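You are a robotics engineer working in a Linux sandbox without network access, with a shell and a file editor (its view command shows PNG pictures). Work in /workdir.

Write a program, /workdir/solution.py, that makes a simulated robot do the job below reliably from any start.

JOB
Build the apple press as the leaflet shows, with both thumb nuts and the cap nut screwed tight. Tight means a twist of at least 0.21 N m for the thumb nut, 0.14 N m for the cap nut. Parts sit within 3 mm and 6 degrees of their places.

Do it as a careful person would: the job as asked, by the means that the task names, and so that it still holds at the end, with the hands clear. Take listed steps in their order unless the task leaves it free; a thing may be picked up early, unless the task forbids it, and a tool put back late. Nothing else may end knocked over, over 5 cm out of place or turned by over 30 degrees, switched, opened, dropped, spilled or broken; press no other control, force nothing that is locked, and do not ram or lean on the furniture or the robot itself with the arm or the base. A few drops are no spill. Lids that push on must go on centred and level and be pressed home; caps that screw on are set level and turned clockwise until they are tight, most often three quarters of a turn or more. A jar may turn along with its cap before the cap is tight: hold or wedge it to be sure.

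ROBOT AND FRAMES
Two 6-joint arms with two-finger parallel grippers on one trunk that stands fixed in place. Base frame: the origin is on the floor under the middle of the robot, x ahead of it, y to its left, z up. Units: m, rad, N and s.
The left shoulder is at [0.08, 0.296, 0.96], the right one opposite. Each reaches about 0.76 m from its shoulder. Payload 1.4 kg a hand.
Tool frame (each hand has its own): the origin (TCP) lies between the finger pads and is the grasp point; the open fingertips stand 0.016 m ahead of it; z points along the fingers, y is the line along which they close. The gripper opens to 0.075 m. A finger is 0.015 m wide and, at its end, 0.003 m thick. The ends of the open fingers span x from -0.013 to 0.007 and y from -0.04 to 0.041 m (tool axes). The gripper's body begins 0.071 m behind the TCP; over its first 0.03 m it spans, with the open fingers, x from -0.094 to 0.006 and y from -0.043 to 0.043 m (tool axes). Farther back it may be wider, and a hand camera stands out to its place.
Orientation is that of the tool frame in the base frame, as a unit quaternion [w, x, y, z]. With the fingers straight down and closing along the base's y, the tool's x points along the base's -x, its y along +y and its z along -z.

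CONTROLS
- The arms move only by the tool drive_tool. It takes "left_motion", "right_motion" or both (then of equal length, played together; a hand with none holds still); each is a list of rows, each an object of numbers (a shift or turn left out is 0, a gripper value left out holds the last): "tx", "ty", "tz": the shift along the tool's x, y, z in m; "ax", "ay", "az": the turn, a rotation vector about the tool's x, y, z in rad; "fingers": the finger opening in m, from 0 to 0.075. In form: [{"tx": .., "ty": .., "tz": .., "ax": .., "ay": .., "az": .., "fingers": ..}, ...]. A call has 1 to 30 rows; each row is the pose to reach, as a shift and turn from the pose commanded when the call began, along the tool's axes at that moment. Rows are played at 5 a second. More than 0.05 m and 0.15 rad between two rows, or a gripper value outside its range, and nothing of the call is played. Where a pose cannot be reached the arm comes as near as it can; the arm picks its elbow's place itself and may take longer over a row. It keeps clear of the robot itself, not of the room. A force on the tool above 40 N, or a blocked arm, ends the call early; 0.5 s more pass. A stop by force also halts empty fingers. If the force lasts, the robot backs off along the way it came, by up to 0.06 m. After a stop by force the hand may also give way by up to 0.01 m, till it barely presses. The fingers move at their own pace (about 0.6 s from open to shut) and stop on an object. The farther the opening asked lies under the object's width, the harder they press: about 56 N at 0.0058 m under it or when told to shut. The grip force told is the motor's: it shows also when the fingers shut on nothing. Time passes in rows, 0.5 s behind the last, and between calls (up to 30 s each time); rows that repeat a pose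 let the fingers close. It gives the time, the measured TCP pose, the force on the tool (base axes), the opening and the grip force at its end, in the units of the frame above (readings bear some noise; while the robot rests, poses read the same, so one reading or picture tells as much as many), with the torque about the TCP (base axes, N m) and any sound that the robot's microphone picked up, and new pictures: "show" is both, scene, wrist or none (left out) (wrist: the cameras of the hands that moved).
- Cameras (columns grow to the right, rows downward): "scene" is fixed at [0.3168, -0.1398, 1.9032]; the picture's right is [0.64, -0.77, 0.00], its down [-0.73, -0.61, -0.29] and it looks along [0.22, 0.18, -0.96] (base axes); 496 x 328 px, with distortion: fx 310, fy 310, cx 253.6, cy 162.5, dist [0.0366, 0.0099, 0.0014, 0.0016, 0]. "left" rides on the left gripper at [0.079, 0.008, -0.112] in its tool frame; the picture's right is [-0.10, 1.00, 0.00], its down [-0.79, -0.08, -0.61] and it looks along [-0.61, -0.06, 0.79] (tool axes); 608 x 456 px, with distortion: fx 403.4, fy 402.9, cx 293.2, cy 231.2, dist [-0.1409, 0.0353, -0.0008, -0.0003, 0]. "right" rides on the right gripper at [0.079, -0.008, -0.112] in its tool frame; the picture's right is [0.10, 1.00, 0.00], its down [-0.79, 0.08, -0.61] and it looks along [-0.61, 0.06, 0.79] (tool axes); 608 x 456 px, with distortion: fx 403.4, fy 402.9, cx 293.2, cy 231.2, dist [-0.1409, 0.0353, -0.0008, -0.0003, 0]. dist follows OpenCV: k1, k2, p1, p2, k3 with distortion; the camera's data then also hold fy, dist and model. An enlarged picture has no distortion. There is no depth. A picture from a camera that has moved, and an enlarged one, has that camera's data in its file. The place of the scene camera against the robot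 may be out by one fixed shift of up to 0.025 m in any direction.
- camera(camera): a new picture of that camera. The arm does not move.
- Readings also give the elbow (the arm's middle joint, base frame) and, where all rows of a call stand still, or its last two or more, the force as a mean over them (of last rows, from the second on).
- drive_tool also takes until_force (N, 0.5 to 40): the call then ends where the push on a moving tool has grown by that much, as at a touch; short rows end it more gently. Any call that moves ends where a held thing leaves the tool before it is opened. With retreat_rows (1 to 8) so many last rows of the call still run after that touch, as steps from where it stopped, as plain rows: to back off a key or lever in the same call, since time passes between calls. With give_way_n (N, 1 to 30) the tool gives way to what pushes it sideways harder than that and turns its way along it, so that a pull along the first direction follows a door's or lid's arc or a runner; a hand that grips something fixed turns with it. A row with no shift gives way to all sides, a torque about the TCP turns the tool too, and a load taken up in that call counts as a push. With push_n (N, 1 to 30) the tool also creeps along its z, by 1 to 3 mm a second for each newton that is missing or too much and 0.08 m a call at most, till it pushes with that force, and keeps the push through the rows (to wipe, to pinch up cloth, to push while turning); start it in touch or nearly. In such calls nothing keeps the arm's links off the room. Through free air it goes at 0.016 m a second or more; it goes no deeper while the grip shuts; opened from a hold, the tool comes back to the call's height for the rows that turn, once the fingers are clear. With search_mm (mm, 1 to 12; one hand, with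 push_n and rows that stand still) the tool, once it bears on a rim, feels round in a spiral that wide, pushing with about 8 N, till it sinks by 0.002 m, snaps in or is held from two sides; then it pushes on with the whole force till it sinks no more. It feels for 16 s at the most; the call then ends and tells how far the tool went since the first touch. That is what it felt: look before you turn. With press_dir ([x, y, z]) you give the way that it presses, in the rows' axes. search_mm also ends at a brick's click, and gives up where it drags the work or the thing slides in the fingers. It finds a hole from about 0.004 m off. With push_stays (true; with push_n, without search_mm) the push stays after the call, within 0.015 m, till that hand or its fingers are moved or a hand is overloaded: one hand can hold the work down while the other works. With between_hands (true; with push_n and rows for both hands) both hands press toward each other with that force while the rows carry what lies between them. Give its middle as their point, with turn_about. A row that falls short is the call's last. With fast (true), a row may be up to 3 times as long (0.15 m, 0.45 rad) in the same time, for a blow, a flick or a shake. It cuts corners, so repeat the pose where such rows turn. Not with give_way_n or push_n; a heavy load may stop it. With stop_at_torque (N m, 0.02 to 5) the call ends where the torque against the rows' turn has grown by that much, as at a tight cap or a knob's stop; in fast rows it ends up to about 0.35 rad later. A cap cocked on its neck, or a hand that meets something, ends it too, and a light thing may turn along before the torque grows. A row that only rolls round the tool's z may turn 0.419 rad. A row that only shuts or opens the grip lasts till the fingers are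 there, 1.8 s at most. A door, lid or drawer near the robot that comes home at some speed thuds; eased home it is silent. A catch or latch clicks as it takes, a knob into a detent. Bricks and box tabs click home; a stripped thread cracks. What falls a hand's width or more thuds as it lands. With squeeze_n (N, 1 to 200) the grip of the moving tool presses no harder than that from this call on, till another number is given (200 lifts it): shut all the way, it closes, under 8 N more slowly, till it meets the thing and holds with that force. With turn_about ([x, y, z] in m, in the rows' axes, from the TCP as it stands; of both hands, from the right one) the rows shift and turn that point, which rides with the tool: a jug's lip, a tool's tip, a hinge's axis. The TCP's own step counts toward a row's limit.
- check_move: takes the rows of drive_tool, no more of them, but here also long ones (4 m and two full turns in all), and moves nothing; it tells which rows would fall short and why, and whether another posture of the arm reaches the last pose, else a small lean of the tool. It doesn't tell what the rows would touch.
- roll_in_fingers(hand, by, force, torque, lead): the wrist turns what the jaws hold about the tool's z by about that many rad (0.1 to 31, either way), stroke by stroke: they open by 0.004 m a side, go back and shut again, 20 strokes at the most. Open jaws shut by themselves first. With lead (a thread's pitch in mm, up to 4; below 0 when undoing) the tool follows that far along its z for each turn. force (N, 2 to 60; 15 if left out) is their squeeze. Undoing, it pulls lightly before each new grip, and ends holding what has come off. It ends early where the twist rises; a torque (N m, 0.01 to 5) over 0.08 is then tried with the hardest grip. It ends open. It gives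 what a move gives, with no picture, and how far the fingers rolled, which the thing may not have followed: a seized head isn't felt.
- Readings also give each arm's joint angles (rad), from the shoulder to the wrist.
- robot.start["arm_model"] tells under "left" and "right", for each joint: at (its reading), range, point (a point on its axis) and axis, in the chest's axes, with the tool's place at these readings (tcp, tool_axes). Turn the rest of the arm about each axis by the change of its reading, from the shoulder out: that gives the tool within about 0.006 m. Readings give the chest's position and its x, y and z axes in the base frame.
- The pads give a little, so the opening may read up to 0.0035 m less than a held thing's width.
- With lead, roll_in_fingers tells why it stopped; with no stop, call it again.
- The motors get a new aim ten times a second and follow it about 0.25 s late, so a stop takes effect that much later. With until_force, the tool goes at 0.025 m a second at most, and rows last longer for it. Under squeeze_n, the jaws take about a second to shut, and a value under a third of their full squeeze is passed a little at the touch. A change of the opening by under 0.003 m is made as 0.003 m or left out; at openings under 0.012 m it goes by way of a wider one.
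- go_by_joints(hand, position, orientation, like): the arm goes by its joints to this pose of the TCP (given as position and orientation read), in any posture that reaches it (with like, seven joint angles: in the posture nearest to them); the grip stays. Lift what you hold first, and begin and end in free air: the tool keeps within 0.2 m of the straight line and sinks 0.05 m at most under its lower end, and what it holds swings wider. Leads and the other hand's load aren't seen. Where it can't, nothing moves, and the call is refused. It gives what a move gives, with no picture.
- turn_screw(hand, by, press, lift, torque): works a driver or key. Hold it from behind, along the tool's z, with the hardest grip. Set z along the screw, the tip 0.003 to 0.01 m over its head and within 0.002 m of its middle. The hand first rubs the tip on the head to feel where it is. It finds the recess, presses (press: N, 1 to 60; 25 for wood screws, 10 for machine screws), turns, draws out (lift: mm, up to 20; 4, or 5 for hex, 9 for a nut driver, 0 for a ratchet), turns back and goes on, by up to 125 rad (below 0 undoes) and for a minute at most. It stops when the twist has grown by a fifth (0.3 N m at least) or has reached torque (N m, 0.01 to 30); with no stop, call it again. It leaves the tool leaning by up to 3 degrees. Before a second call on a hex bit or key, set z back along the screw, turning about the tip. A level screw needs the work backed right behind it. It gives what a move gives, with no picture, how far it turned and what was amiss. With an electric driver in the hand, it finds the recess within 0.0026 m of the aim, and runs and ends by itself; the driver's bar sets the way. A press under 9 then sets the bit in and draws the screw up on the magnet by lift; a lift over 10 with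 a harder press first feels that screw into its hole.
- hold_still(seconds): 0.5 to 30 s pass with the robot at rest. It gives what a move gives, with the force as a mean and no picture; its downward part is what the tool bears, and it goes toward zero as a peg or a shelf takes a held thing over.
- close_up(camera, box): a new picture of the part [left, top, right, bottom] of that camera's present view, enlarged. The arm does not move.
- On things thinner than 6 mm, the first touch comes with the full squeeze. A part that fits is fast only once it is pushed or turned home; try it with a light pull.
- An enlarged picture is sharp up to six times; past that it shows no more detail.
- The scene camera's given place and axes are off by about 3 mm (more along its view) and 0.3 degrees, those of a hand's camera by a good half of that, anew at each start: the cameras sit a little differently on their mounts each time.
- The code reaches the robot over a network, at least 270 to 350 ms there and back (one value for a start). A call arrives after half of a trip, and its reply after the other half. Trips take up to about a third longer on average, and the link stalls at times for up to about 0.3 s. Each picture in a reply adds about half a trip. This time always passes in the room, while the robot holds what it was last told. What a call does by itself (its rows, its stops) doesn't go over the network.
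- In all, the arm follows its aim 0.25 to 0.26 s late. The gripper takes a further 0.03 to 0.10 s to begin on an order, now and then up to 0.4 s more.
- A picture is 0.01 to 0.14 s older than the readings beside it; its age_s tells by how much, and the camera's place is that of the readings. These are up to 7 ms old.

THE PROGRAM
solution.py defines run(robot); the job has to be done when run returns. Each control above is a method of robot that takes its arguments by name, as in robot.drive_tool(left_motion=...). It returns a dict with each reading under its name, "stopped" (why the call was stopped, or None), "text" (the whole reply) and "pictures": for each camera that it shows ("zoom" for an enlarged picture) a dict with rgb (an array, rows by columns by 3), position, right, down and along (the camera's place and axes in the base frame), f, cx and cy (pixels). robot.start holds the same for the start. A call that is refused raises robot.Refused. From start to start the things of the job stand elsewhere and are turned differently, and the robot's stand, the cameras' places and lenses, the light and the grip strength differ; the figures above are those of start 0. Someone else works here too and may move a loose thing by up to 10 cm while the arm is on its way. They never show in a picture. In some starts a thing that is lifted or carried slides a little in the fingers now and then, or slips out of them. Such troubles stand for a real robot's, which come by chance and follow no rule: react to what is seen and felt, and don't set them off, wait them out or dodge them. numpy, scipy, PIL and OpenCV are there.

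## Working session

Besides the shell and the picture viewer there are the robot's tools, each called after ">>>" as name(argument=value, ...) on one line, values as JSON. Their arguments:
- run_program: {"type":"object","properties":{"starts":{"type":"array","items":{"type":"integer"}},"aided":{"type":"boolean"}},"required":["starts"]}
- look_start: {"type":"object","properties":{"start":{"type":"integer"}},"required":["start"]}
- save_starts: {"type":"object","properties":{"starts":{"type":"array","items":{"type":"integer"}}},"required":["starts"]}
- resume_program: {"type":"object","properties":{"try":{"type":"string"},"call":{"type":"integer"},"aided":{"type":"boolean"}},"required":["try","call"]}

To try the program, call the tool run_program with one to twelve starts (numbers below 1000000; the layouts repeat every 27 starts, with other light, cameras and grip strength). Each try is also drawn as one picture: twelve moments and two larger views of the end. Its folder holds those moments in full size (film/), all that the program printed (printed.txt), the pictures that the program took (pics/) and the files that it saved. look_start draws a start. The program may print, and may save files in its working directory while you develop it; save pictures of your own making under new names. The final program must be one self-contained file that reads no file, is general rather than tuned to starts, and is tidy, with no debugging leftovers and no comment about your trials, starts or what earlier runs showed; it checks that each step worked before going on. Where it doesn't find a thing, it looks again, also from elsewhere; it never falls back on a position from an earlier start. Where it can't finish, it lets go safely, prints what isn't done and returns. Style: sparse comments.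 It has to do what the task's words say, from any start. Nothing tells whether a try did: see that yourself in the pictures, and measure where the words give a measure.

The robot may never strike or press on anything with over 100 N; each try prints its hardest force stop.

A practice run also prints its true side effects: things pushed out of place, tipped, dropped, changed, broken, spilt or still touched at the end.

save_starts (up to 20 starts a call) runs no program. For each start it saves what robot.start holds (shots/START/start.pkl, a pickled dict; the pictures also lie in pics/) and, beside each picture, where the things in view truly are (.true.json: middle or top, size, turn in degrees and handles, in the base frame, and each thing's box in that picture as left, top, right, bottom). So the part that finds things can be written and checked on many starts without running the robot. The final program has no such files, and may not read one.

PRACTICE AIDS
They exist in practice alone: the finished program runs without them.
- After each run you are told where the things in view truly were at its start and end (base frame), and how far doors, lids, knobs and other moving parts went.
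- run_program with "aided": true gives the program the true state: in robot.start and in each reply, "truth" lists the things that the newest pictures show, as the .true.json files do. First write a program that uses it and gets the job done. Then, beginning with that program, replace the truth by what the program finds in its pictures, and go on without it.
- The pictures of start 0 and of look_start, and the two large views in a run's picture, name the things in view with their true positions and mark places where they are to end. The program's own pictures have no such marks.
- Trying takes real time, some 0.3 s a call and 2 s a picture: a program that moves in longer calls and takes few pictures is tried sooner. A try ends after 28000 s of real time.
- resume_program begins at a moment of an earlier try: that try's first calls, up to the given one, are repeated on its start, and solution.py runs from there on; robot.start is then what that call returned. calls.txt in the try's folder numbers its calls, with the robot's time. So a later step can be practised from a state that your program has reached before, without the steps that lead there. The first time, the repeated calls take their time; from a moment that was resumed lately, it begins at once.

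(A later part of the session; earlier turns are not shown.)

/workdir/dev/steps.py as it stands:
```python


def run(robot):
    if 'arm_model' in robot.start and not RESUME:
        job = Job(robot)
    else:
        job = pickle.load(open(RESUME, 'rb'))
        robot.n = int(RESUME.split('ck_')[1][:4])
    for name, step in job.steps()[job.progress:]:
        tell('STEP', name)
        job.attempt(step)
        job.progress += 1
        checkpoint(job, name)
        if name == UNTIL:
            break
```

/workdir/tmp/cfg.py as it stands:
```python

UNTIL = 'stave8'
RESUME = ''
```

```bash
cd /workdir && ls && wc -l src/* dev/* && cat go.sh build.sh && cat runs/021_start0/notes.txt | tail -60
```

```text
bak
build.sh
dev
go.sh
pics
runs
shots
solution.py
src
start0
tmp
   112 src/a_math.py
   154 src/b_shapes.py
   147 src/c_parts.py
   167 src/d_vision.py
   117 src/e_world.py
   373 src/f_arm.py
    90 src/g_see.py
   135 src/h_find.py
   193 src/i_plan.py
   147 src/j_handle.py
   135 src/k_job.py
    50 dev/base.py
    79 dev/dv.py
     6 dev/ed.py
   135 dev/geo.py
    45 dev/kin.py
   100 dev/off.py
    77 dev/parts.py
    15 dev/steps.py
    66 dev/wrap.py
  2343 total
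#!/bin/bash
# go.sh UNTIL [RUN STEPNAME]: development build that stops after a step, optionally resuming after one
cd /workdir
if [ -n "$2" ]; then CK=$(ls /workdir/runs/$2*/ck_*_$3.pkl | head -1); echo $CK; else CK=""; fi
echo -e "\nUNTIL = '$1'\nRESUME = '$CK'" > tmp/cfg.py
./build.sh tmp/cfg.py dev/steps.py $4
#!/bin/bash
# build.sh [extra files]: development build; build.sh final: the program alone
cd /workdir
if [ "$1" = final ]; then cat src/*.py | grep -v '# dev$' > solution.py; else (echo "__name__='sol'"; cat src/*.py "$@" dev/wrap.py) > solution.py; fi
python -c "import ast;ast.parse(open('/workdir/solution.py').read())"
[24] 52s   proposal hoop 0.35 [ 0.724 -0.398]
[24] 52s   proposal hoop 0.17 [ 0.692 -0.4  ]
[24] 52s   proposal hoop 0.15 [ 0.714 -0.414]
[25] 52s   check hoop q=0.81 s=0.8 share=0.89 -0.04
[25] 52s   see right f1240 hoop: n=587 q=0.81 s=0.8 ok [0.0, -0.0, 0.4, -0.0, -0.1, -0.0] 0.16s
[25] 52s   proposal plate 0.12 [ 0.498 -0.278]
[25] 52s   proposal plate 0.1 [ 0.484 -0.128]
[25] 52s   proposal plate 0.1 [ 0.714 -0.402]
[25] 52s   proposal thumb nut 0.53 [ 0.527 -0.272]
[25] 52s   proposal thumb nut 0.16 [ 0.604 -0.362]
[25] 52s   proposal thumb nut 0.15 [ 0.588 -0.369]
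[26] 52s   check thumb nut q=0.79 s=0.1 share=1.00 1.07
[26] 52s   see right f1631 thumb nut: n=187 q=0.79 s=0.1 ok [0.0, -0.0, -0.0, -0.0, 0.0, -0.0] 0.11s
[26] 52s   proposal thumb nut 0.16 [ 0.604 -0.362]
[26] 52s   proposal thumb nut 0.15 [ 0.588 -0.369]
[26] 52s   proposal thumb nut 0.15 [ 0.512 -0.118]
[27] 52s   check thumb nut q=0.39 s=0.7 share=1.00 -0.05
[28] 52s   check thumb nut q=0.41 s=1.4 share=1.00 -0.03
[28] 52s   proposal cap nut 0.18 [ 0.604 -0.366]
[28] 52s   proposal cap nut 0.14 [ 0.516 -0.116]
[28] 52s   proposal cap nut 0.13 [ 0.584 -0.372]
[29] 52s   check cap nut q=0.68 s=0.2 share=1.00 -0.07
[29] 52s   see right f1702 cap nut: n=214 q=0.68 s=0.2 ok [0.0, -0.0, -0.0, 0.0, -0.0, 0.0] 0.09s
[31] 62s   see right f403 stand: n=404 q=0.78 s=1.1 ok [0.3, -1.0, -1.3, -0.1, -0.1, 0.1] 0.13s
[31] 62s   see right f403 ring: n=315 q=0.76 s=1.6 ok [0.2, 0.6, -0.8, 0.1, 0.1, -0.0] 0.03s
[31] 62s   proposal wheel 0.21 [ 0.432 -0.388]
[31] 62s   proposal wheel 0.17 [ 0.442 -0.186]
[31] 62s   proposal wheel 0.13 [ 0.47  -0.162]
[32] 62s   check wheel q=0.76 s=1.4 share=0.82 -0.03
[32] 62s   see right f1136 wheel: n=497 q=0.76 s=1.4 ok [0.0, -0.0, -1.0, 0.0, -0.1, -0.0] 0.18s
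[32] 62s   proposal plate 0.4 [ 0.444 -0.182]
[32] 62s   proposal plate 0.19 [ 0.432 -0.192]
[32] 62s   proposal plate 0.14 [ 0.426 -0.376]
[33] 62s   check plate q=0.81 s=0.6 share=1.00 0.45
[33] 62s   see right f1072 plate: n=367 q=0.81 s=0.6 ok [0.0, -0.0, 0.1, 0.0, -0.0, -0.0] 0.15s
[33] 62s   proposal thumb nut 0.6 [ 0.422 -0.09 ]
[33] 62s   proposal thumb nut 0.25 [ 0.41  -0.106]
[33] 62s   proposal thumb nut 0.15 [ 0.511 -0.278]
[34] 62s   check thumb nut q=0.81 s=0.3 share=1.00 0.79
[34] 62s   see right f1555 thumb nut: n=154 q=0.81 s=0.3 ok [0.0, -0.0, 0.0, -0.0, 0.0, 0.0] 0.14s
[34] 62s STEP stand
[36] 72s   see left f403 stand: n=391 q=0.74 s=2.1 ok [0.8, -2.0, -0.4, 0.2, 0.0, -0.2] 0.15s
[38] 75s   see left f403 stand: n=364 q=0.74 s=2.1 ok [0.0, 0.7, 1.0, 0.2, -0.0, 0.0] 0.05s
[39] 78s reach miss [0.0, -0.1, -0.4, 0.0, 0.1, -0.1]
[40] 79s closed 26.8 of 27.0 55.8
[41] 84s   drive_tool: stopped in row 19 (left hand): the arm was blocked; the commanded pose is now the measured one stops so far: 1|stopped in row 19 (left hand): the arm was blocked; the commanded pose is now the measured one
[41] 84s hauled [-26.6, -3.6, 12.9, 1.6, -7.3, 1.3] [2.2, -0.4, 0.3]
[42] 85s   drive_tool: None stops so far: 1
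[43] 87s   drive_tool: None stops so far: 1
[44] 89s   drive_tool: None stops so far: 1
[45] 89s   see left f403 stand: n=340 q=0.74 s=1.2 ok [3.1, 5.5, 0.3, 0.1, 0.0, -2.2] 0.31s
[45] 89s STEP ring
[45] 89s plan ring cost 1.9 pitch 32 width 20.8 [0.    0.057 0.019]
[46] 96s   drive_tool: None stops so far: 1
[47] 96s   see right f529 ring: n=460 q=0.79 s=2.3 ok [-0.9, -0.9, 0.6, 0.0, -0.3, -0.2] 0.30s
[48] 99s   drive_tool: None stops so far: 1
[49] 99s   see right f535 ring: n=477 q=0.78 s=2.4 ok [1.1, -0.0, 1.9, 0.1, -0.3, -0.0] 0.18s
[50] 102s   drive_tool: None stops so far: 1
[50] 102s reach miss [-15.7, -0.3, -6.6, -0.1, -1.8, -0.0]
[51] 104s   drive_tool: None stops so far: 1
```

```bash
cd /workdir && cat src/a_math.py src/b_shapes.py src/c_parts.py
```

```text
"""Builds the apple press.

Every part is measured by fitting an edge model to the pictures. One Kalman filter
holds the poses of the parts together with the calibration of the arms and cameras.
"""
from itertools import product

import cv2
import numpy as np
from scipy.linalg import block_diag
from scipy.spatial import ConvexHull
from scipy.spatial.distance import cdist

MM = 0.001
DEG = np.pi / 180
TABLE = 0.74
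UP = np.array([0.0, 0.0, 1.0])
DOWN = np.diag([-1.0, 1.0, -1.0])


class Setback(Exception):
    """A step did not work out and may be tried again."""


# ---------------------------------------------------------------- geometry

def turn(v):
    return cv2.Rodrigues(np.array(v, float))[0]


def unturn(R):
    return cv2.Rodrigues(np.ascontiguousarray(R))[0].ravel()


def pose(R=np.eye(3), p=(0, 0, 0)):
    T = np.eye(4)
    T[:3, :3], T[:3, 3] = R, p
    return T


def flat(x=0.0, y=0.0, z=0.0, yaw=0.0):
    return pose(turn([0, 0, yaw]), (x, y, z))


def leaning(p, heading, pitch):
    """A tool pose whose fingers lean from straight down toward the heading."""
    return pose(turn([0, 0, heading]) @ turn([0, -pitch, 0]) @ DOWN, p)


def moved(T, by):
    return pose(T[:3, :3], T[:3, 3] + by)


def inv(T):
    return pose(T[:3, :3].T, -T[:3, :3].T @ T[:3, 3])


def exp(x):
    return pose(turn(x[3:]), x[:3])


def log(T):
    return np.r_[T[:3, 3], unturn(T[:3, :3])]


def between(A, B, t):
    R = turn(t * unturn(B[:3, :3] @ A[:3, :3].T)) @ A[:3, :3]
    return pose(R, A[:3, 3] + t * (B[:3, 3] - A[:3, 3]))


def adjoint(T):
    R, A = T[:3, :3], np.zeros((6, 6))
    A[:3, :3] = A[3:, 3:] = R
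    A[:3, 3:] = np.cross(T[:3, 3], R.T).T
    return A


def apply(T, P):
    return P @ T[:3, :3].T + T[:3, 3]


def norm(v):
    return np.linalg.norm(v, axis=-1)


def yaw_of(T):
    return np.arctan2(T[1, 0], T[0, 0])


def tilt_of(T):
    return np.arccos(np.clip(T[2, 2], -1, 1))


def wrap(a, period=2 * np.pi):
    return (a + period / 2) % period - period / 2


def from_quaternion(q):
    w, v = q[0], np.array(q[1:], float)
    return turn(2 * np.arctan2(norm(v), w) * v / max(norm(v), 1e-12))


def to_quaternion(R):
    v = unturn(R)
    return [float(c) for c in np.r_[np.cos(norm(v) / 2), v * np.sinc(norm(v) / (2 * np.pi)) / 2]]


def spread(xy, z, tilt, yaw):
    """Covariance of a pose from its deviations in mm and degrees."""
    return np.diag(np.r_[np.broadcast_to(xy, 2) * MM, z * MM, np.broadcast_to(tilt, 2) * DEG, yaw * DEG] ** 2)


# ---------------------------------------------------------------- shapes

def ngon(r, n=12, x=0.0, y=0.0, phase=0.0):
    a = phase + np.arange(n) * 2 * np.pi / n
    return np.c_[x + r * np.cos(a), y + r * np.sin(a)]


def octagon(half):
    return ngon(half / np.cos(np.pi / 8), 8, phase=np.pi / 8)


def rect(hx, hy, x=0.0, y=0.0):
    return np.array([[x + hx, y + hy], [x - hx, y + hy], [x - hx, y - hy], [x + hx, y - hy]], float)


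def level(outline, z):
    return np.c_[outline, np.full(len(outline), z)]


def turned(outline, a):
    return outline @ turn([0, 0, a])[:2, :2].T


class Shape:
    """The edges and convex solids of a thing, given in mm and kept in m."""

    def __init__(self):
        self.lines, self.circles, self.cones, self.tori, self.hulls = [], [], [], [], []

    def edge(self, a, b):
        self.lines.append(np.array([a, b], float) * MM)

    def loop(self, outline, z):
        P = level(outline, z)
        for a, b in zip(P, np.roll(P, -1, 0)):
            self.edge(a, b)

    def circle(self, r, z, x=0.0, y=0.0):
        self.circles.append(np.array([x, y, z, r]) * MM)

    def solid(self, *corners):
        self.hulls.append(np.vstack(corners) * MM)

    def prism(self, outline, z0, z1, top=None, ends=(0, 1), ribs=True):
        top = outline if top is None else top
        self.solid(level(outline, z0), level(top, z1))
        for end in ends:
            self.loop((outline, top)[end], (z0, z1)[end])
        if ribs:
            for a, b in zip(level(outline, z0), level(top, z1)):
                self.edge(a, b)

    def cylinder(self, r, z0, z1, x=0.0, y=0.0, ends=(0, 1), solid=True):
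        self.cones.append(np.array([x, y, z0, z1, r]) * MM)
        if solid:
            self.solid(level(ngon(r, 16, x, y), z0), level(ngon(r, 16, x, y), z1))
        for end in ends:
            self.circle(r, (z0, z1)[end], x, y)

    def tube(self, outer, inner, z0, z1, skip=()):
        for k in range(len(outer)):
            if k not in skip:
                piece = np.array([outer[k - 1], outer[k], inner[k], inner[k - 1]])
                self.solid(level(piece, z0), level(piece, z1))

    def done(self):
        self.lines = np.array(self.lines).reshape(-1, 2, 3)
        self.circles = np.array(self.circles).reshape(-1, 4)
        hulls = [ConvexHull(H) for H in self.hulls]
        faces = [np.unique(np.round(H.equations, 7), axis=0) for H in hulls]
        self.faces = np.array([np.resize(F, (max(map(len, faces)), 4)) for F in faces])
        self.low = np.array([H.min(0) for H in self.hulls])
        self.high = np.array([H.max(0) for H in self.hulls])
        self.corners = np.vstack(self.hulls)
        self.centre = (self.low.min(0) + self.high.max(0)) / 2
        self.radius = norm(self.corners - self.centre).max()
        self._triangles = np.vstack([H.points[H.simplices] for H in hulls])
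        self._skins = {}
        return self

    def skin(self, step):
        """Points spread over the surface."""
        if step not in self._skins:
            points = []
            for a, b, c in self._triangles:
                n = int(max(norm(b - a), norm(c - a), norm(c - b)) / (0.7 * step)) + 1
                i, j = np.triu_indices(n + 1)
                points.append(a + np.outer(i, b - a) / n + np.outer(j - i, c - a) / n)
            P = np.vstack([self.corners] + points)
            keep = np.unique(np.round(P / step).astype(int) @ [1, 1 << 10, 1 << 20], return_index=True)[1]
            self._skins[step] = np.vstack([np.unique(self.corners, axis=0), P[keep[keep >= len(self.corners)]]])
        return self._skins[step]

    def outline(self, eye, step):
        """Points and directions along every edge and silhouette."""
        lines = [self.lines]
        for x, y, z0, z1, r in self.cones:
            d = np.hypot(eye[0] - x, eye[1] - y)
            if d > r:
                for side in (-1, 1):
                    a = np.arctan2(eye[1] - y, eye[0] - x) + side * np.arccos(r / d)
                    lines.append([[[x + r * np.cos(a), y + r * np.sin(a), z] for z in (z0, z1)]])
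        lines = np.vstack(lines)
        along = lines[:, 1] - lines[:, 0]
        i, t = self._divide(norm(along), step)
        P, D = [lines[i, 0] + t[:, None] * along[i]], [along[i] / norm(along[i])[:, None]]
        i, t = self._divide(2 * np.pi * self.circles[:, 3], step)
        out = np.c_[np.cos(2 * np.pi * t), np.sin(2 * np.pi * t), 0 * t]
        P.append(self.circles[i, :3] + self.circles[i, 3:] * out)
        D.append(np.cross(UP, out))
        for R, r, z in self.tori:
            out = level(ngon(1, int(2 * np.pi * R / step) + 1), 0)
            core = R * out + z * UP
            across, height = ((eye - core) * out).sum(1), eye[2] - z
            for side in (-1, 1):
                b = np.arctan2(height, across) + side * np.arccos(np.minimum(r / np.hypot(height, across), 1))
                P.append(core + r * (np.cos(b)[:, None] * out + np.sin(b)[:, None] * UP))
                D.append(np.cross(UP, out))
        return np.vstack(P), np.vstack(D)

    @staticmethod
    def _divide(lengths, step):
        n = (lengths / step + 0.7).astype(int)
        i = np.repeat(np.arange(len(n)), n)
        return i, (np.arange(len(i)) - (np.cumsum(n) - n)[i] + 0.5) / n[i]

    def hides(self, P, eye, grow=-0.3 * MM):
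        """Which of the points lie behind this shape, seen from the eye."""
        V = eye - P
        C = (self.low + self.high) / 2 - eye
        nearest = np.clip(-(V @ C.T) / (V * V).sum(1)[:, None], 0, 1)
        gap = (C * C).sum(1) + 2 * nearest * (V @ C.T) + nearest ** 2 * (V * V).sum(1)[:, None]
        i, k = np.nonzero(gap < (norm(self.high - self.low) / 2 + abs(grow)) ** 2)
        F = self.faces[k]
        a = np.einsum('nfc,nc->nf', F[..., :3], P[i]) + F[..., 3] - grow
        b = np.einsum('nfc,nc->nf', F[..., :3], V[i])
        b[np.abs(b) < 1e-9] = 1e-9
        enter = np.where(b < 0, -a / b, 0).max(1, initial=0)
        leave = np.where(b > 0, -a / b, 1).min(1, initial=1)
        hidden = np.zeros(len(P), bool)
        hidden[i[enter < leave]] = True
        return hidden

    def distance(self, P, radii, cap):
        """The least distance of the spheres from this shape, up to the cap."""
        near = norm(np.maximum(np.maximum(self.low.min(0) - P, P - self.high.max(0)), 0)) < cap + radii
        P, radii = P[near], radii[near]
        box = norm(np.maximum(np.maximum(self.low - P[:, None], P[:, None] - self.high), 0))
        i, k = np.nonzero(box < cap + radii[:, None])
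        F = self.faces[k]
        d = (np.einsum('nfc,nc->nf', F[..., :3], P[i]) + F[..., 3]).max(1, initial=-1)
        return (np.where(d > 0, np.maximum(d, box[i, k]), d) - radii[i]).min(initial=cap)


def stand_shape(floor=39.8, rim=53.5, under=33.1, R=83.7, boss=45.4, boss_z=57.3, top=42.9, top_z=61.2, post=98.5,
                post_r=7.95, shoulder=185, stud=4.8, tip=212, spout=111.5, ear_x=113.2, ear_z=47.6):
    s = Shape()
    s.cylinder(R, under, rim, solid=False)
    s.solid(level(ngon(R, 16), under), level(ngon(R, 16), floor))
    s.tube(ngon(R, 24), ngon(R - 2.7, 24), floor, rim, skip=(18, 19))
    s.prism(octagon(boss), floor, boss_z)
    s.prism(octagon(boss), boss_z, top_z, octagon(top), ends=(1,), ribs=False)
    for r, n in ((0, 1), (10.5, 6), (21, 12), (31.5, 18)):
        for x, y in ngon(r, n):
            s.circle(1.85, top_z, x, y)
    for side in (-1, 1):
        s.cylinder(post_r, ear_z, shoulder, side * post, ends=(1,))
        s.cylinder(stud, shoulder, tip - 1.5, side * post, ends=())
        s.circle(stud - 1.2, tip, side * post)
        s.prism(rect((ear_x - R) / 2, 15.5, side * (ear_x + R) / 2), 33.6, ear_z)
    s.prism(rect(13, (spout - R) / 2, 0, -(spout + R) / 2), under, 47, ends=(0,))
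    for k in range(4):
        leg = np.array([[80, -8.4, 31], [116, -8.4, 4], [116, 8.4, 4], [80, 8.4, 31]])
        leg = apply(flat(yaw=(k + 0.5) * np.pi / 2), leg)
        for i in range(3):
            s.edge(leg[i], leg[i + 1])
        s.solid(leg, leg - [0, 0, 4])
    return s.done()


def ring_shape(out=67.55, inn=46.75, h=19.8, wall=2.7, pw=18.2):
    s = Shape()
    s.tube(octagon(out), octagon(inn), 0, h)
    for half in (out, inn):
        s.loop(octagon(half), 0)
        s.loop(octagon(half), h)
    for k in range(8):
        s.loop(turned(rect((out - inn) / 2 - wall, pw, (out + inn) / 2), k * np.pi / 4), h)
    return s.done()


def stave_shape(t=6.9, w=17.45, sh=94.5, tt=3.5, ch=106.3, ct=1.3, cw=15.3, h=110, z0=0.0, c=1.0):
    s = Shape()
    s.prism(rect(t, w), z0 + c, sh, ends=(1,))
    s.loop(rect(t - c, w - c), z0)
    s.prism(rect(tt, w), sh, ch, ends=(1,))
    s.prism(rect(tt, w), ch, h, rect(ct, cw), ends=(1,), ribs=False)
    return s.done()


def hoop_shape(out=64.15, inn=61.35, h=25.7):
    s = Shape()
    s.tube(octagon(out), octagon(inn), 0, h)
    for half in (out, inn):
        s.loop(octagon(half), 0)
        s.loop(octagon(half), h)
    return s.done()


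def plate_shape(R=47.4, h=12.4, stem=13.15, cr=12.65, top=67.2):
    s = Shape()
    s.cylinder(R, 0, h)
    s.cylinder(stem, h, top - 1, ends=())
    s.circle(cr, top)
    return s.done()


def beam_shape(L=115.1, w=15, h=16.9, hole=98.5, hr=5.8, hub=20.1, hub0=-0.7, hub1=19.3, sr=7.9, s0=-36, s1=48,
               sq=5, sq1=61, st=4, top=71.2):
    s = Shape()
    s.prism(rect(L, w), 0, h)
    for side in (-1, 1):
        s.circle(hr, h, side * hole)
    s.cylinder(hub, hub0, hub1)
    s.cylinder(sr, s0, s1, ends=())
    s.prism(rect(sq, sq), s1, sq1, ends=(1,))
    s.cylinder(st, sq1, top - 1, ends=())
    s.circle(st - 1.2, top)
    return s.done()


def wheel_shape(R=49.3, r=5.6, z=6.6, hub=16, h=13.6, sq=5.5, sw=4.1):
    s = Shape()
    s.tori.append((R * MM, r * MM, z * MM))
    s.tube(ngon(R + 0.75 * r, 16), ngon(R - 0.65 * r, 16), z - 0.65 * r, z + 0.65 * r)
    s.cylinder(hub, 0, h - 0.5)
    s.loop(rect(sq, sq), h)
    for k in range(4):
        spoke = turned(rect((R - r - hub) / 2 - 1, sw, (R - r + hub) / 2), k * np.pi / 2)
        s.edge(*level(spoke[:2], z))
        s.edge(*level(spoke[2:], z))
        s.solid(level(spoke, z - 1), level(spoke, z + 0.2))
    return s.done()


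def nut_shape(neck=10.8, R=14.75, z0=5.5, z1=16, top=14.1, h=17, hole=5.3):
    s = Shape()
    s.cylinder(neck, 0, z0, ends=(0,))
    s.cylinder(R, z0, z1, ends=(0,))
    s.circle(top, h)
    s.circle(hole, h)
    return s.done()


def cap_shape(neck=10.1, R=13.1, z0=5.1, z1=16.5, r2=12.6, z2=17.1, r3=10.1, z3=20):
    s = Shape()
    s.cylinder(neck, 0, z0, ends=(0,))
    s.cylinder(R, z0, z1, ends=(0,))
    s.circle(r2, z2)
    s.circle(r3, z3)
    s.solid(level(ngon(11), z1), level(ngon(r3 - 0.5), z3 - 0.3), level(ngon(4), 22.5))
    return s.done()


def rack_shape(L=99.5, w=63, h=10, ox=13.3, oy=23.6, ix=8.8, iy=19.3, top=26.3):
    s = Shape()
    s.prism(rect(L, w), 0, h)
    for x, y in SLOTS / MM:
        s.prism(rect(ox, oy, x, y), h, top, ends=(1,), ribs=False)
        s.loop(rect(ix, iy, x, y), top)
    return s.done()


def rest_shape(L=79.5, w=27, h=12, x=66.2, cx=7.8, cy=23.3, top=57.5):
    s = Shape()
    s.prism(rect(L, w), 0, h)
    for side in (-1, 1):
        s.prism(rect(cx, cy, side * x), h, top)
    return s.done()


def hand_shape(opening):
    s = Shape()
    for side in (-1, 1):
        def finger(*P):
            return (np.array(P, float) + [0, opening / 2, 0]) * [1, side, 1]
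        tip, heel, tip_back = (7.4, -0.8, 11.4), (-4.4, -0.8, 11.4), (7.4, 2.1, 11.4)
        knee, root, root_back = (8.2, 6.3, -15.4), (8.6, 1.6, -48), (8.6, 19.6, -48)
        for a, b in ((tip, root), (tip_back, knee), (knee, root_back), (heel, (-39.9, 1, -27)), (tip, heel)):
            s.edge(*finger(a, b))
        waist = (knee, (8.2, 1, -15.4), (-29, 0, -15.4), (-29, 4.3, -15.4))
        s.solid(finger(tip, heel, tip_back, (-4.4, 2.1, 11.4), (1.5, 0, 15.5), (-2, 0, 15.5), *waist))
        s.solid(finger(root, root_back, (-60, 1, -48), (-60, 19.6, -48), *waist))
        s.solid(finger(*level(rect(51.5, 10.5, -42.5, 10.5), -48), *level(rect(51.5, 13, -42.5, 13), -66)))
    s.solid(level(rect(51, 45, -43), -58), level(rect(51, 45, -43), -85))
    return s.done()


SLOTS = np.array([[x, y] for y in (-35, 35) for x in (-75, -25, 25, 75)]) * MM
```

```bash
cd /workdir && cat src/f_arm.py
```

```text
# ---------------------------------------------------------------- the arms

JOINTS = [0, 1, 3, 4, 5, 6]
STIFFNESS = np.array([80, 80, 80, 20, 10, 10.0])
FRICTION = np.array([6, 20, 12.5, 15, 10, 9.5]) * 1e-3
BACKLASH = np.array([3.8, 1.4, 0.4, 0.3, 1.2, 1.2]) * 1e-3
WANDER = np.array([2.4, 1.6, 2.0, 2.0, 1.6, 1.6]) * 1e-3
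STRAIGHT_ELBOW = 0.24
ELBOW_ROOM = 0.05
OPEN = 75 * MM
HANDS = {}


def hand(opening):
    key = int(round(opening / MM))
    if key not in HANDS:
        HANDS[key] = hand_shape(key)
    return HANDS[key]


class Linkage:
    """Closed-form kinematics; links in the arm's plane are complex numbers."""

    def __init__(self, model, chest):
        q, self.range = np.array(model['at'])[JOINTS], np.array(model['range'])[JOINTS]
        if model['axis'][0][2] > 0:
            mirror, zero = np.array([-1, 1, 1, 1, -1, -1]), np.array([0, 0, 0, 0, np.pi, 0])
            q, self.range = zero + mirror * q, np.sort(zero + mirror * self.range.T, 0).T
        self.range[2, 0] = STRAIGHT_ELBOW + 0.1
        points = np.array(model['point'])[JOINTS] + chest
        self.foot, plane = points[0], turn([0, 0, -q[0]])
        points, axis = (points - self.foot) @ plane, np.array(model['axis'])[JOINTS[4]] @ plane
        points[4] += axis * ((points[5] - points[4]) @ axis)
        c = points[:, 0] + 1j * points[:, 2]
        self.shoulder, self.links = c[1], np.diff(c[1:5]) * np.exp(1j * np.cumsum(q[1:4]))
        self.start = pose(np.array(model['tool_axes']).T, np.array(model['tcp']) + chest)
        self.tool = (self.start[:3, 3] - self.foot - plane @ (points[4] * [1, 0, 1])) @ self.start[:3, :3]

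    def forward(self, q):
        """The tool's pose from the foot, and each joint's point and axis."""
        plane, pitch = turn([0, 0, -q[0]]), np.cumsum(q[1:4])
        c = np.cumsum(np.r_[0, self.shoulder, self.links * np.exp(-1j * pitch), 0])
        points = np.c_[c.real, np.zeros(6), c.imag] @ plane.T
        R = plane @ turn([0, pitch[2] - np.pi, 0]) @ turn([q[4] - np.pi / 2, 0, 0])
        axes = np.array([-UP, plane[:, 1], plane[:, 1], plane[:, 1], R[:, 0], R[:, 2]])
        R = R @ turn([0, 0, q[5]]) @ DOWN
        return pose(R, points[5] + R @ self.tool), points, axes

    def inverse(self, T):
        """Joint angles for a pose from the foot, and by how far it is out of reach."""
        wrist = T[:3, 3] - T[:3, :3] @ self.tool
        heading = np.arctan2(wrist[1], wrist[0])
        M = turn([0, 0, -heading]) @ T[:3, :3] @ DOWN
        pitch = np.pi + np.arctan2(M[0, 2], M[2, 2])
        upper, fore, neck = self.links
        span = np.hypot(wrist[0], wrist[1]) + 1j * wrist[2] - neck * np.exp(-1j * pitch) - self.shoulder
        bend = np.arccos(np.clip((abs(span) ** 2 - abs(upper) ** 2 - abs(fore) ** 2) / (2 * abs(upper * fore)), -1, 1))
        elbow = bend + np.angle(fore / upper)
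        shoulder = np.angle((upper + fore * np.exp(-1j * elbow)) / span)
        q = [-heading, shoulder, elbow, pitch - shoulder - elbow, np.arccos(np.clip(M[1, 2], -1, 1)),
             np.arctan2(M[1, 0], M[1, 1])]
        return np.array(q), max(abs(span) - abs(upper) - abs(fore), 0)


class Arm(Frame):
    """An arm's calibration, and moves that allow for its friction, play and softness."""

    def __init__(self, world, robot, side):
        start = robot.start
        self.world, self.robot, self.side, self.parent = world, robot, side, None
        self.sign = 1 if side == 'left' else -1
        self.linkage = Linkage(start['arm_model'][side], np.array(start['chest position']))
        self.offsets, self.wander = np.zeros(6), np.zeros(6)
        self.base, self.end = pose(p=self.linkage.foot), pose()
        sd = np.r_[[0.025, 0.035, 0.035, 0.045, 0.03, 0.03], WANDER, [4 * MM] * 3, [0.01] * 3, [3 * MM] * 3, [0.02] * 3]
        self.states = world.add(self, np.diag(sd ** 2))
        picture = start['pictures'][side]
        self.mount = inv(self.linkage.start) @ camera_pose(picture)
        self.camera = Frame(world, self, self.mount, spread(1.7, 1.7, 0.25, 0.25))
        self.camera.name, self.camera.lens = side, Lens(picture)
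        self.hand = Body(world, side + ' hand', hand(OPEN), self, pose(), np.zeros((6, 6)))
        self.q, self.play, self.drive = None, np.zeros(6), np.zeros(6)
        self.friction, self.bias = FRICTION.copy(), np.zeros(6)
        self.doubt = np.array([np.diag([(0.25 * f) ** 2, (0.3 * f) ** 2]) for f in FRICTION])
        self.held = None
        self.take_readings(start)
        self.command = self.q.copy()
        world.arms.append(self)

    # -- where it is

    @property
    def angles(self):
        return self.q - BACKLASH * self.play

    @property
    def T(self):
        return self.place(self.angles)

    def place(self, q):
        return self.base @ self.linkage.forward(q + self.offsets + self.wander)[0] @ self.end

    def solve(self, T):
        """Joint angles for a true pose, and how much room they leave to the limits."""
        q, short = self.linkage.inverse(inv(self.base) @ T @ inv(self.end))
        q = q - self.offsets - self.wander
        room = min((q - self.linkage.range[:, 0]).min(), (self.linkage.range[:, 1] - q).min())
        return q, min(room, -10 * short) if short else room

    def jacobian(self):
        T, points, axes = self.linkage.forward(self.angles + self.offsets + self.wander)
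        T = T @ self.end
        joints = np.c_[np.cross(axes, T[:3, 3] - points) @ T[:3, :3], axes @ T[:3, :3]].T
        J = np.zeros((6, len(self.world.P)))
        J[:, self.states] = np.c_[joints, joints, adjoint(inv(T)), np.eye(6)]
        return J

    def correct(self, dx):
        self.offsets, self.wander = self.offsets + dx[:6], self.wander + dx[6:12]
        self.base, self.end = self.base @ exp(dx[12:18]), self.end @ exp(dx[18:])

    def forget(self, share):
        """Part of the small error that the calibration cannot explain is drawn anew."""
        i, keep, P = slice(self.states.start + 6, self.states.start + 12), np.sqrt(np.ones(6) - share), self.world.P
        self.wander = self.wander * keep
        P[i] *= keep[:, None]
        P[:, i] *= keep
        P[i, i] += np.diag(share * WANDER ** 2)

    def balls(self, q=None):
        """Spheres that cover the arm behind the gripper's body."""
        T, points, _ = self.linkage.forward((self.angles if q is None else q) + self.offsets)
        wrist = apply(T @ self.end, np.array([[-44, 0, -100], [-44, 0, -135], [82, 0, -118], [50, 0, -112]]) * MM)
        links = np.vstack([np.linspace(points[k], points[k + 1], 5)[1:] for k in (1, 2)])
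        centres = np.vstack([wrist, links, points[4], points[4] + 0.04 * (T[:3, :3] @ [-1, 0, 0])])
        return apply(self.base, centres), np.r_[32, 32, 18, 8, [42] * 8, 38, 34] * MM

    def take_pose(self, T):
        q = self.linkage.inverse(moved(T, -self.linkage.foot))[0]
        if self.q is not None:
            self.play = np.clip(self.play + (q - self.q) / BACKLASH, -1, 1)
        self.q = q

    def take_readings(self, reply):
        self.take_pose(pose(from_quaternion(reply[self.side + '_orientation']), reply[self.side + '_position']))
        self.width = reply[self.side + '_grip_width']
        self.hand.shape = hand(self.width)

    # -- moving

    def give(self, q, force, point, torque=(0, 0, 0)):
        """How far the joints must be led for the hand to exert a force at a point of the tool."""
        T, points, axes = self.linkage.forward(q + self.offsets)
        return (np.cross(axes, apply(T, point) - points) @ force + axes @ np.array(torque, float)) / STIFFNESS

    def follow(self, path, fingers=None, lead=None, hold=2, free=True, **options):
        """Plays joint angles row by row; lead is added to press on something."""
        last, run, commands = self.angles, 0.012 * np.trunc(self.drive), []
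        for k, q in enumerate(path):
            step, last = q - last, q
            self.drive = np.clip(self.drive + step / 0.0015, -1, 1)
            run = np.where(run * step < 0, 0, run) + step
            command = q + (BACKLASH + self.friction) * self.drive + self.bias
            if self.held:
                command += self.give(q, 9.81 * self.held.mass * UP, apply(self.held.rel, self.held.shape.centre))
            commands.append(command if lead is None else command + lead[k])
        travel = np.abs(np.diff([self.angles] + list(path), axis=0)).sum()
        reply = self.send(commands + commands[-1:] * hold, fingers, options)
        sure = np.abs(run) > 0.015
        self.forget(np.r_[0.1 if travel < 0.2 and sure[0] else 0.6, [1 - np.exp(-travel / 0.5) * 0.95] * 5])
        if free and not reply['stopped']:
            self.play = np.where(sure, self.drive, self.play)
            self.learn(sure, path[-1] - self.angles, travel)
        return reply

    def learn(self, sure, miss, travel):
        """Tracks each joint's friction and sag from how far it fell short."""
        for j in range(6):
            P, h = self.doubt[j], np.array([self.drive[j], 1.0])
            P += np.diag([0.01, 0.03]) ** 2 * FRICTION[j] ** 2 * (1 + 4 * travel)
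            if sure[j] and abs(miss[j]) < 2 * FRICTION[j]:
                gain = P @ h / (h @ P @ h + (0.001 + 0.15 * FRICTION[j]) ** 2)
                self.friction[j] += gain[0] * miss[j]
                self.bias[j] += gain[1] * miss[j]
                P -= np.outer(gain, h @ P)

    def send(self, commands, fingers, options):
        rows, low, high = [], *self.linkage.range.T
        for q in commands:
            last, q = rows[-1] if rows else self.command, np.clip(q, low - 0.02, high)
            step = log(inv(self.linkage.forward(last)[0]) @ self.linkage.forward(q)[0])
            n = int(max(norm(step[:3]) / 0.047, norm(step[3:]) / 0.14)) + 1
            rows += list(np.linspace(last, q, n + 1)[1:])
        for i in range(0, len(rows), 30):
            origin = inv(self.linkage.forward(self.command)[0])
            motion = [dict(zip(('tx', 'ty', 'tz', 'ax', 'ay', 'az'),
                               map(float, log(origin @ self.linkage.forward(q)[0])))) for q in rows[i:i + 30]]
            for row, opening in zip(motion, [] if fingers is None else np.broadcast_to(fingers, len(rows))[i:]):
                row['fingers'] = float(opening)
            reply = self.robot.drive_tool(**{self.side + '_motion': motion}, **options)
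            self.command = rows[i:i + 30][-1]
            self.take_readings(reply)
            if reply['stopped'] or 'out of reach' in reply['text']:
                self.command = self.q + self.bias + (0 if reply['stopped'] else self.friction * self.drive)
                reply['stopped'] = reply['stopped'] or 'fell short'
                break
        return reply

    def timed(self, waypoints, speed=1.0):
        """Rows along the waypoints, with rounded corners and a soft start and stop."""
        def cost(Q):
            T = [self.linkage.forward(q)[0] for q in Q]
            steps = np.array([log(inv(A) @ B) for A, B in zip(T, T[1:])])
            return np.max([norm(steps[:, :3]) / 0.04, norm(steps[:, 3:]) / 0.12,
                           np.abs(np.diff(Q, axis=0)).max(1) / 0.15], 0) + 1e-6

        def resample(Q, at):
            along = np.r_[0, np.cumsum(cost(Q))]
            return np.array([np.interp(at(along[-1]), along, column) for column in Q.T]).T

        def profile(length):
            n = int(np.ceil(min(length / speed + 2.5, np.sqrt(10 * length / speed) + 9 * (length > 2.5 * speed))))
            k = np.arange(n) + 0.5
            v = np.minimum(np.minimum(k, n - k) / 2.5, 1)
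            return length * np.cumsum(v) / v.sum()

        Q = resample(np.array(waypoints), lambda length: np.linspace(0, length, int(2 * length) + 6))
        for _ in range(3):
            Q[1:-1] = (Q[:-2] + 2 * Q[1:-1] + Q[2:]) / 4
        return resample(Q, profile)

    def line(self, goal, speed=0.4):
        n = int(norm(goal[:3, 3] - self.T[:3, 3]) / 0.01) + 2
        solved = [self.solve(between(self.T, goal, t)) for t in np.linspace(0, 1, n)]
        if min(room for _, room in solved[1:]) < -0.02:
            raise Setback('out of reach')
        return self.timed([q for q, _ in solved], speed)

    def glide(self, goal, speed=0.4, **options):
        return self.follow(self.line(goal, speed), **options)

    def steer(self, point, goal, force=np.zeros(3)):
        """A short, exact move of a point of the tool, for which the two hand joints rest."""
        ways = np.array([[1, 0, 0, 0, 0, 0], [0, 1, 0, -1, 0, 0], [0, 0, 1, -1, 0, 0]], float)
        q, start, path = self.angles, apply(self.T, point), []
        shares = np.linspace(0, 1, int(norm(goal - start) / 0.004) + 3)[1:]
        for share in shares:
            for _ in range(2):
                at = apply(self.place(q), point)
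                J = np.array([apply(self.place(q + 1e-4 * way), point) - at for way in ways]).T / 1e-4
                q = q + np.linalg.solve(J, start + share * (goal - start) - at) @ ways
            path.append(q)
        if (q - self.angles)[0] * self.drive[0] < 0 and abs(q - self.angles)[0] < 0.0012:
            path = [np.r_[self.angles[0], q[1:]] for q in path]
        self.drive[4:] = 0
        return self.push(path, np.outer(shares ** 2, force), point) if force.any() else self.follow(path)

    def push(self, path, forces, point, **options):
        lead = [self.give(q, force, point) for q, force in zip(path, forces)]
        return self.follow(path, lead=lead, free=False, **options)

    def relax(self):
        self.drive = np.zeros(6)
        return self.follow([self.angles], hold=1, free=False)

    def grip(self, opening, rows=4, **options):
        return self.send([self.command] * rows, opening, options)

    # -- keeping clear

    def cover(self, q, opening, held, step):
        """Points and spheres that stand for the arm and what it holds."""
        T, shape = self.place(q), self.hand.shape if opening is None else hand(opening)
        centres, radii = self.balls(q)
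        P = [apply(T, shape.skin(step))]
        if held is None and self.held:
            held = self.held.shape, self.held.rel
        if held:
            P.append(apply(T @ held[1], held[0].skin(9 * MM)))
        P = np.vstack(P)
        return np.vstack([P, centres]), np.r_[np.zeros(len(P)), radii]

    def clearance(self, q, opening=None, ignore=(), cap=0.03, held=None):
        """The least gap to the table and to the things on it."""
        P, sizes = self.cover(q, opening, held, (7 if cap > 0.01 else 4) * MM)
        gap = min(cap, (P[:, 2] - sizes).min() - self.world.floor)
        low, high = (P - sizes[:, None]).min(0), (P + sizes[:, None]).max(0)
        for body in self.world.bodies:
            if body is not self.held and body not in ignore:
                B = body.T
                middle = apply(B, body.shape.centre)
                if norm(np.clip(middle, low, high) - middle) < body.shape.radius + cap:
                    near = norm(P - middle) < body.shape.radius + cap + sizes
                    gap = min(gap, body.shape.distance(apply(inv(B), P[near]), sizes[near], cap))
        return gap

    def apart(self, q, opening=None):
        """The least gap to the other arm."""
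        (A, a), (B, b) = self.cover(q, opening, None, 0.02), self.other.cover(self.other.angles, None, None, 0.02)
        return (cdist(A, B) - a[:, None] - b).min()

    @property
    def other(self):
        return self.world.arms[self.world.arms[0] is self]

    def raised(self, q, height, back=0.0):
        """The same hand higher up, drawn in as far as the reach demands."""
        T = self.place(q)
        inward = (self.linkage.foot - T[:3, 3]) * [1, 1, 0]
        for pull in back + np.arange(0, 0.2, 0.02):
            new, room = self.solve(moved(T, height * UP + pull * inward / norm(inward)))
            if room > 0.02:
                return new
        return q - [0, 2 * height, 0, 0, 0, 0]

    def route(self, goal, opening=None, margin=0.018):
        start = self.angles
        ends = [(self.place(q), max(self.clearance(q, opening), -0.004) - 0.003) for q in (start, goal)]
        z, shy = np.array([T[2, 3] for T, _ in ends]), min(ELBOW_ROOM, self.apart(start, opening) - 0.005)

        def free(path):
            Q = np.vstack([start, path])
            Q = np.vstack([Q[1:-1], (Q[1:] + Q[:-1]) / 2])
            for q in Q[np.random.default_rng(0).permutation(len(Q))]:
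                p = self.place(q)[:3, 3]
                need = min([margin] + [gap + 0.12 * max(norm(p - T[:3, 3]) - 0.03, 0) for T, gap in ends])
                if self.clearance(q, opening, cap=margin + MM) < need or self.apart(q, opening) < shy:
                    return False
            return True

        plans = [[start, goal]]
        for back in (0, 0.06, 0.14):
            for extra in (0, 0.03, 0.06, 0.1, 0.15, 0.2):
                heights = z.max() + extra - z
                plans.append([start, self.raised(start, heights[0], back), self.raised(goal, heights[1], back), goal])
                if back:
                    plans.append([start, self.raised(start, heights[0])] + plans[-1][1:3]
                                 + [self.raised(goal, heights[1]), goal])
        plans.sort(key=lambda plan: np.abs(np.diff(plan, axis=0)).max(1).sum())
        for plan in plans:
            path = self.timed(plan)
            if free(path):
                return path
        return None

    def travel(self, goal, fingers=None):
        (q, room), opening = self.solve(goal), max(fingers or 0, self.width)
        if room < 0:
            raise Setback('out of reach')
        path = self.route(q, opening)
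        if path is None and not self.other.held:
            self.other.park()
        for margin in (0.018, 0.011, 0.006):
            path = self.route(q, opening, margin) if path is None else path
        if path is None:
            raise Setback('no free way')
        return self.follow(path, fingers)

    def park(self):
        q = self.solve(leaning((0.27, self.sign * 0.36, 1.0), self.sign * 15 * DEG, 10 * DEG))[0]
        if np.abs(q - self.angles).max() > 0.1:
            for margin in (0.018, 0.008):
                path = self.route(q, None, margin)
                if path is not None:
                    return self.follow(path)
            raise Setback('no free way')
        return None

    def make_room(self, poses):
        if min(self.apart(self.solve(T)[0]) for T in poses) < ELBOW_ROOM:
            self.other.park()
```

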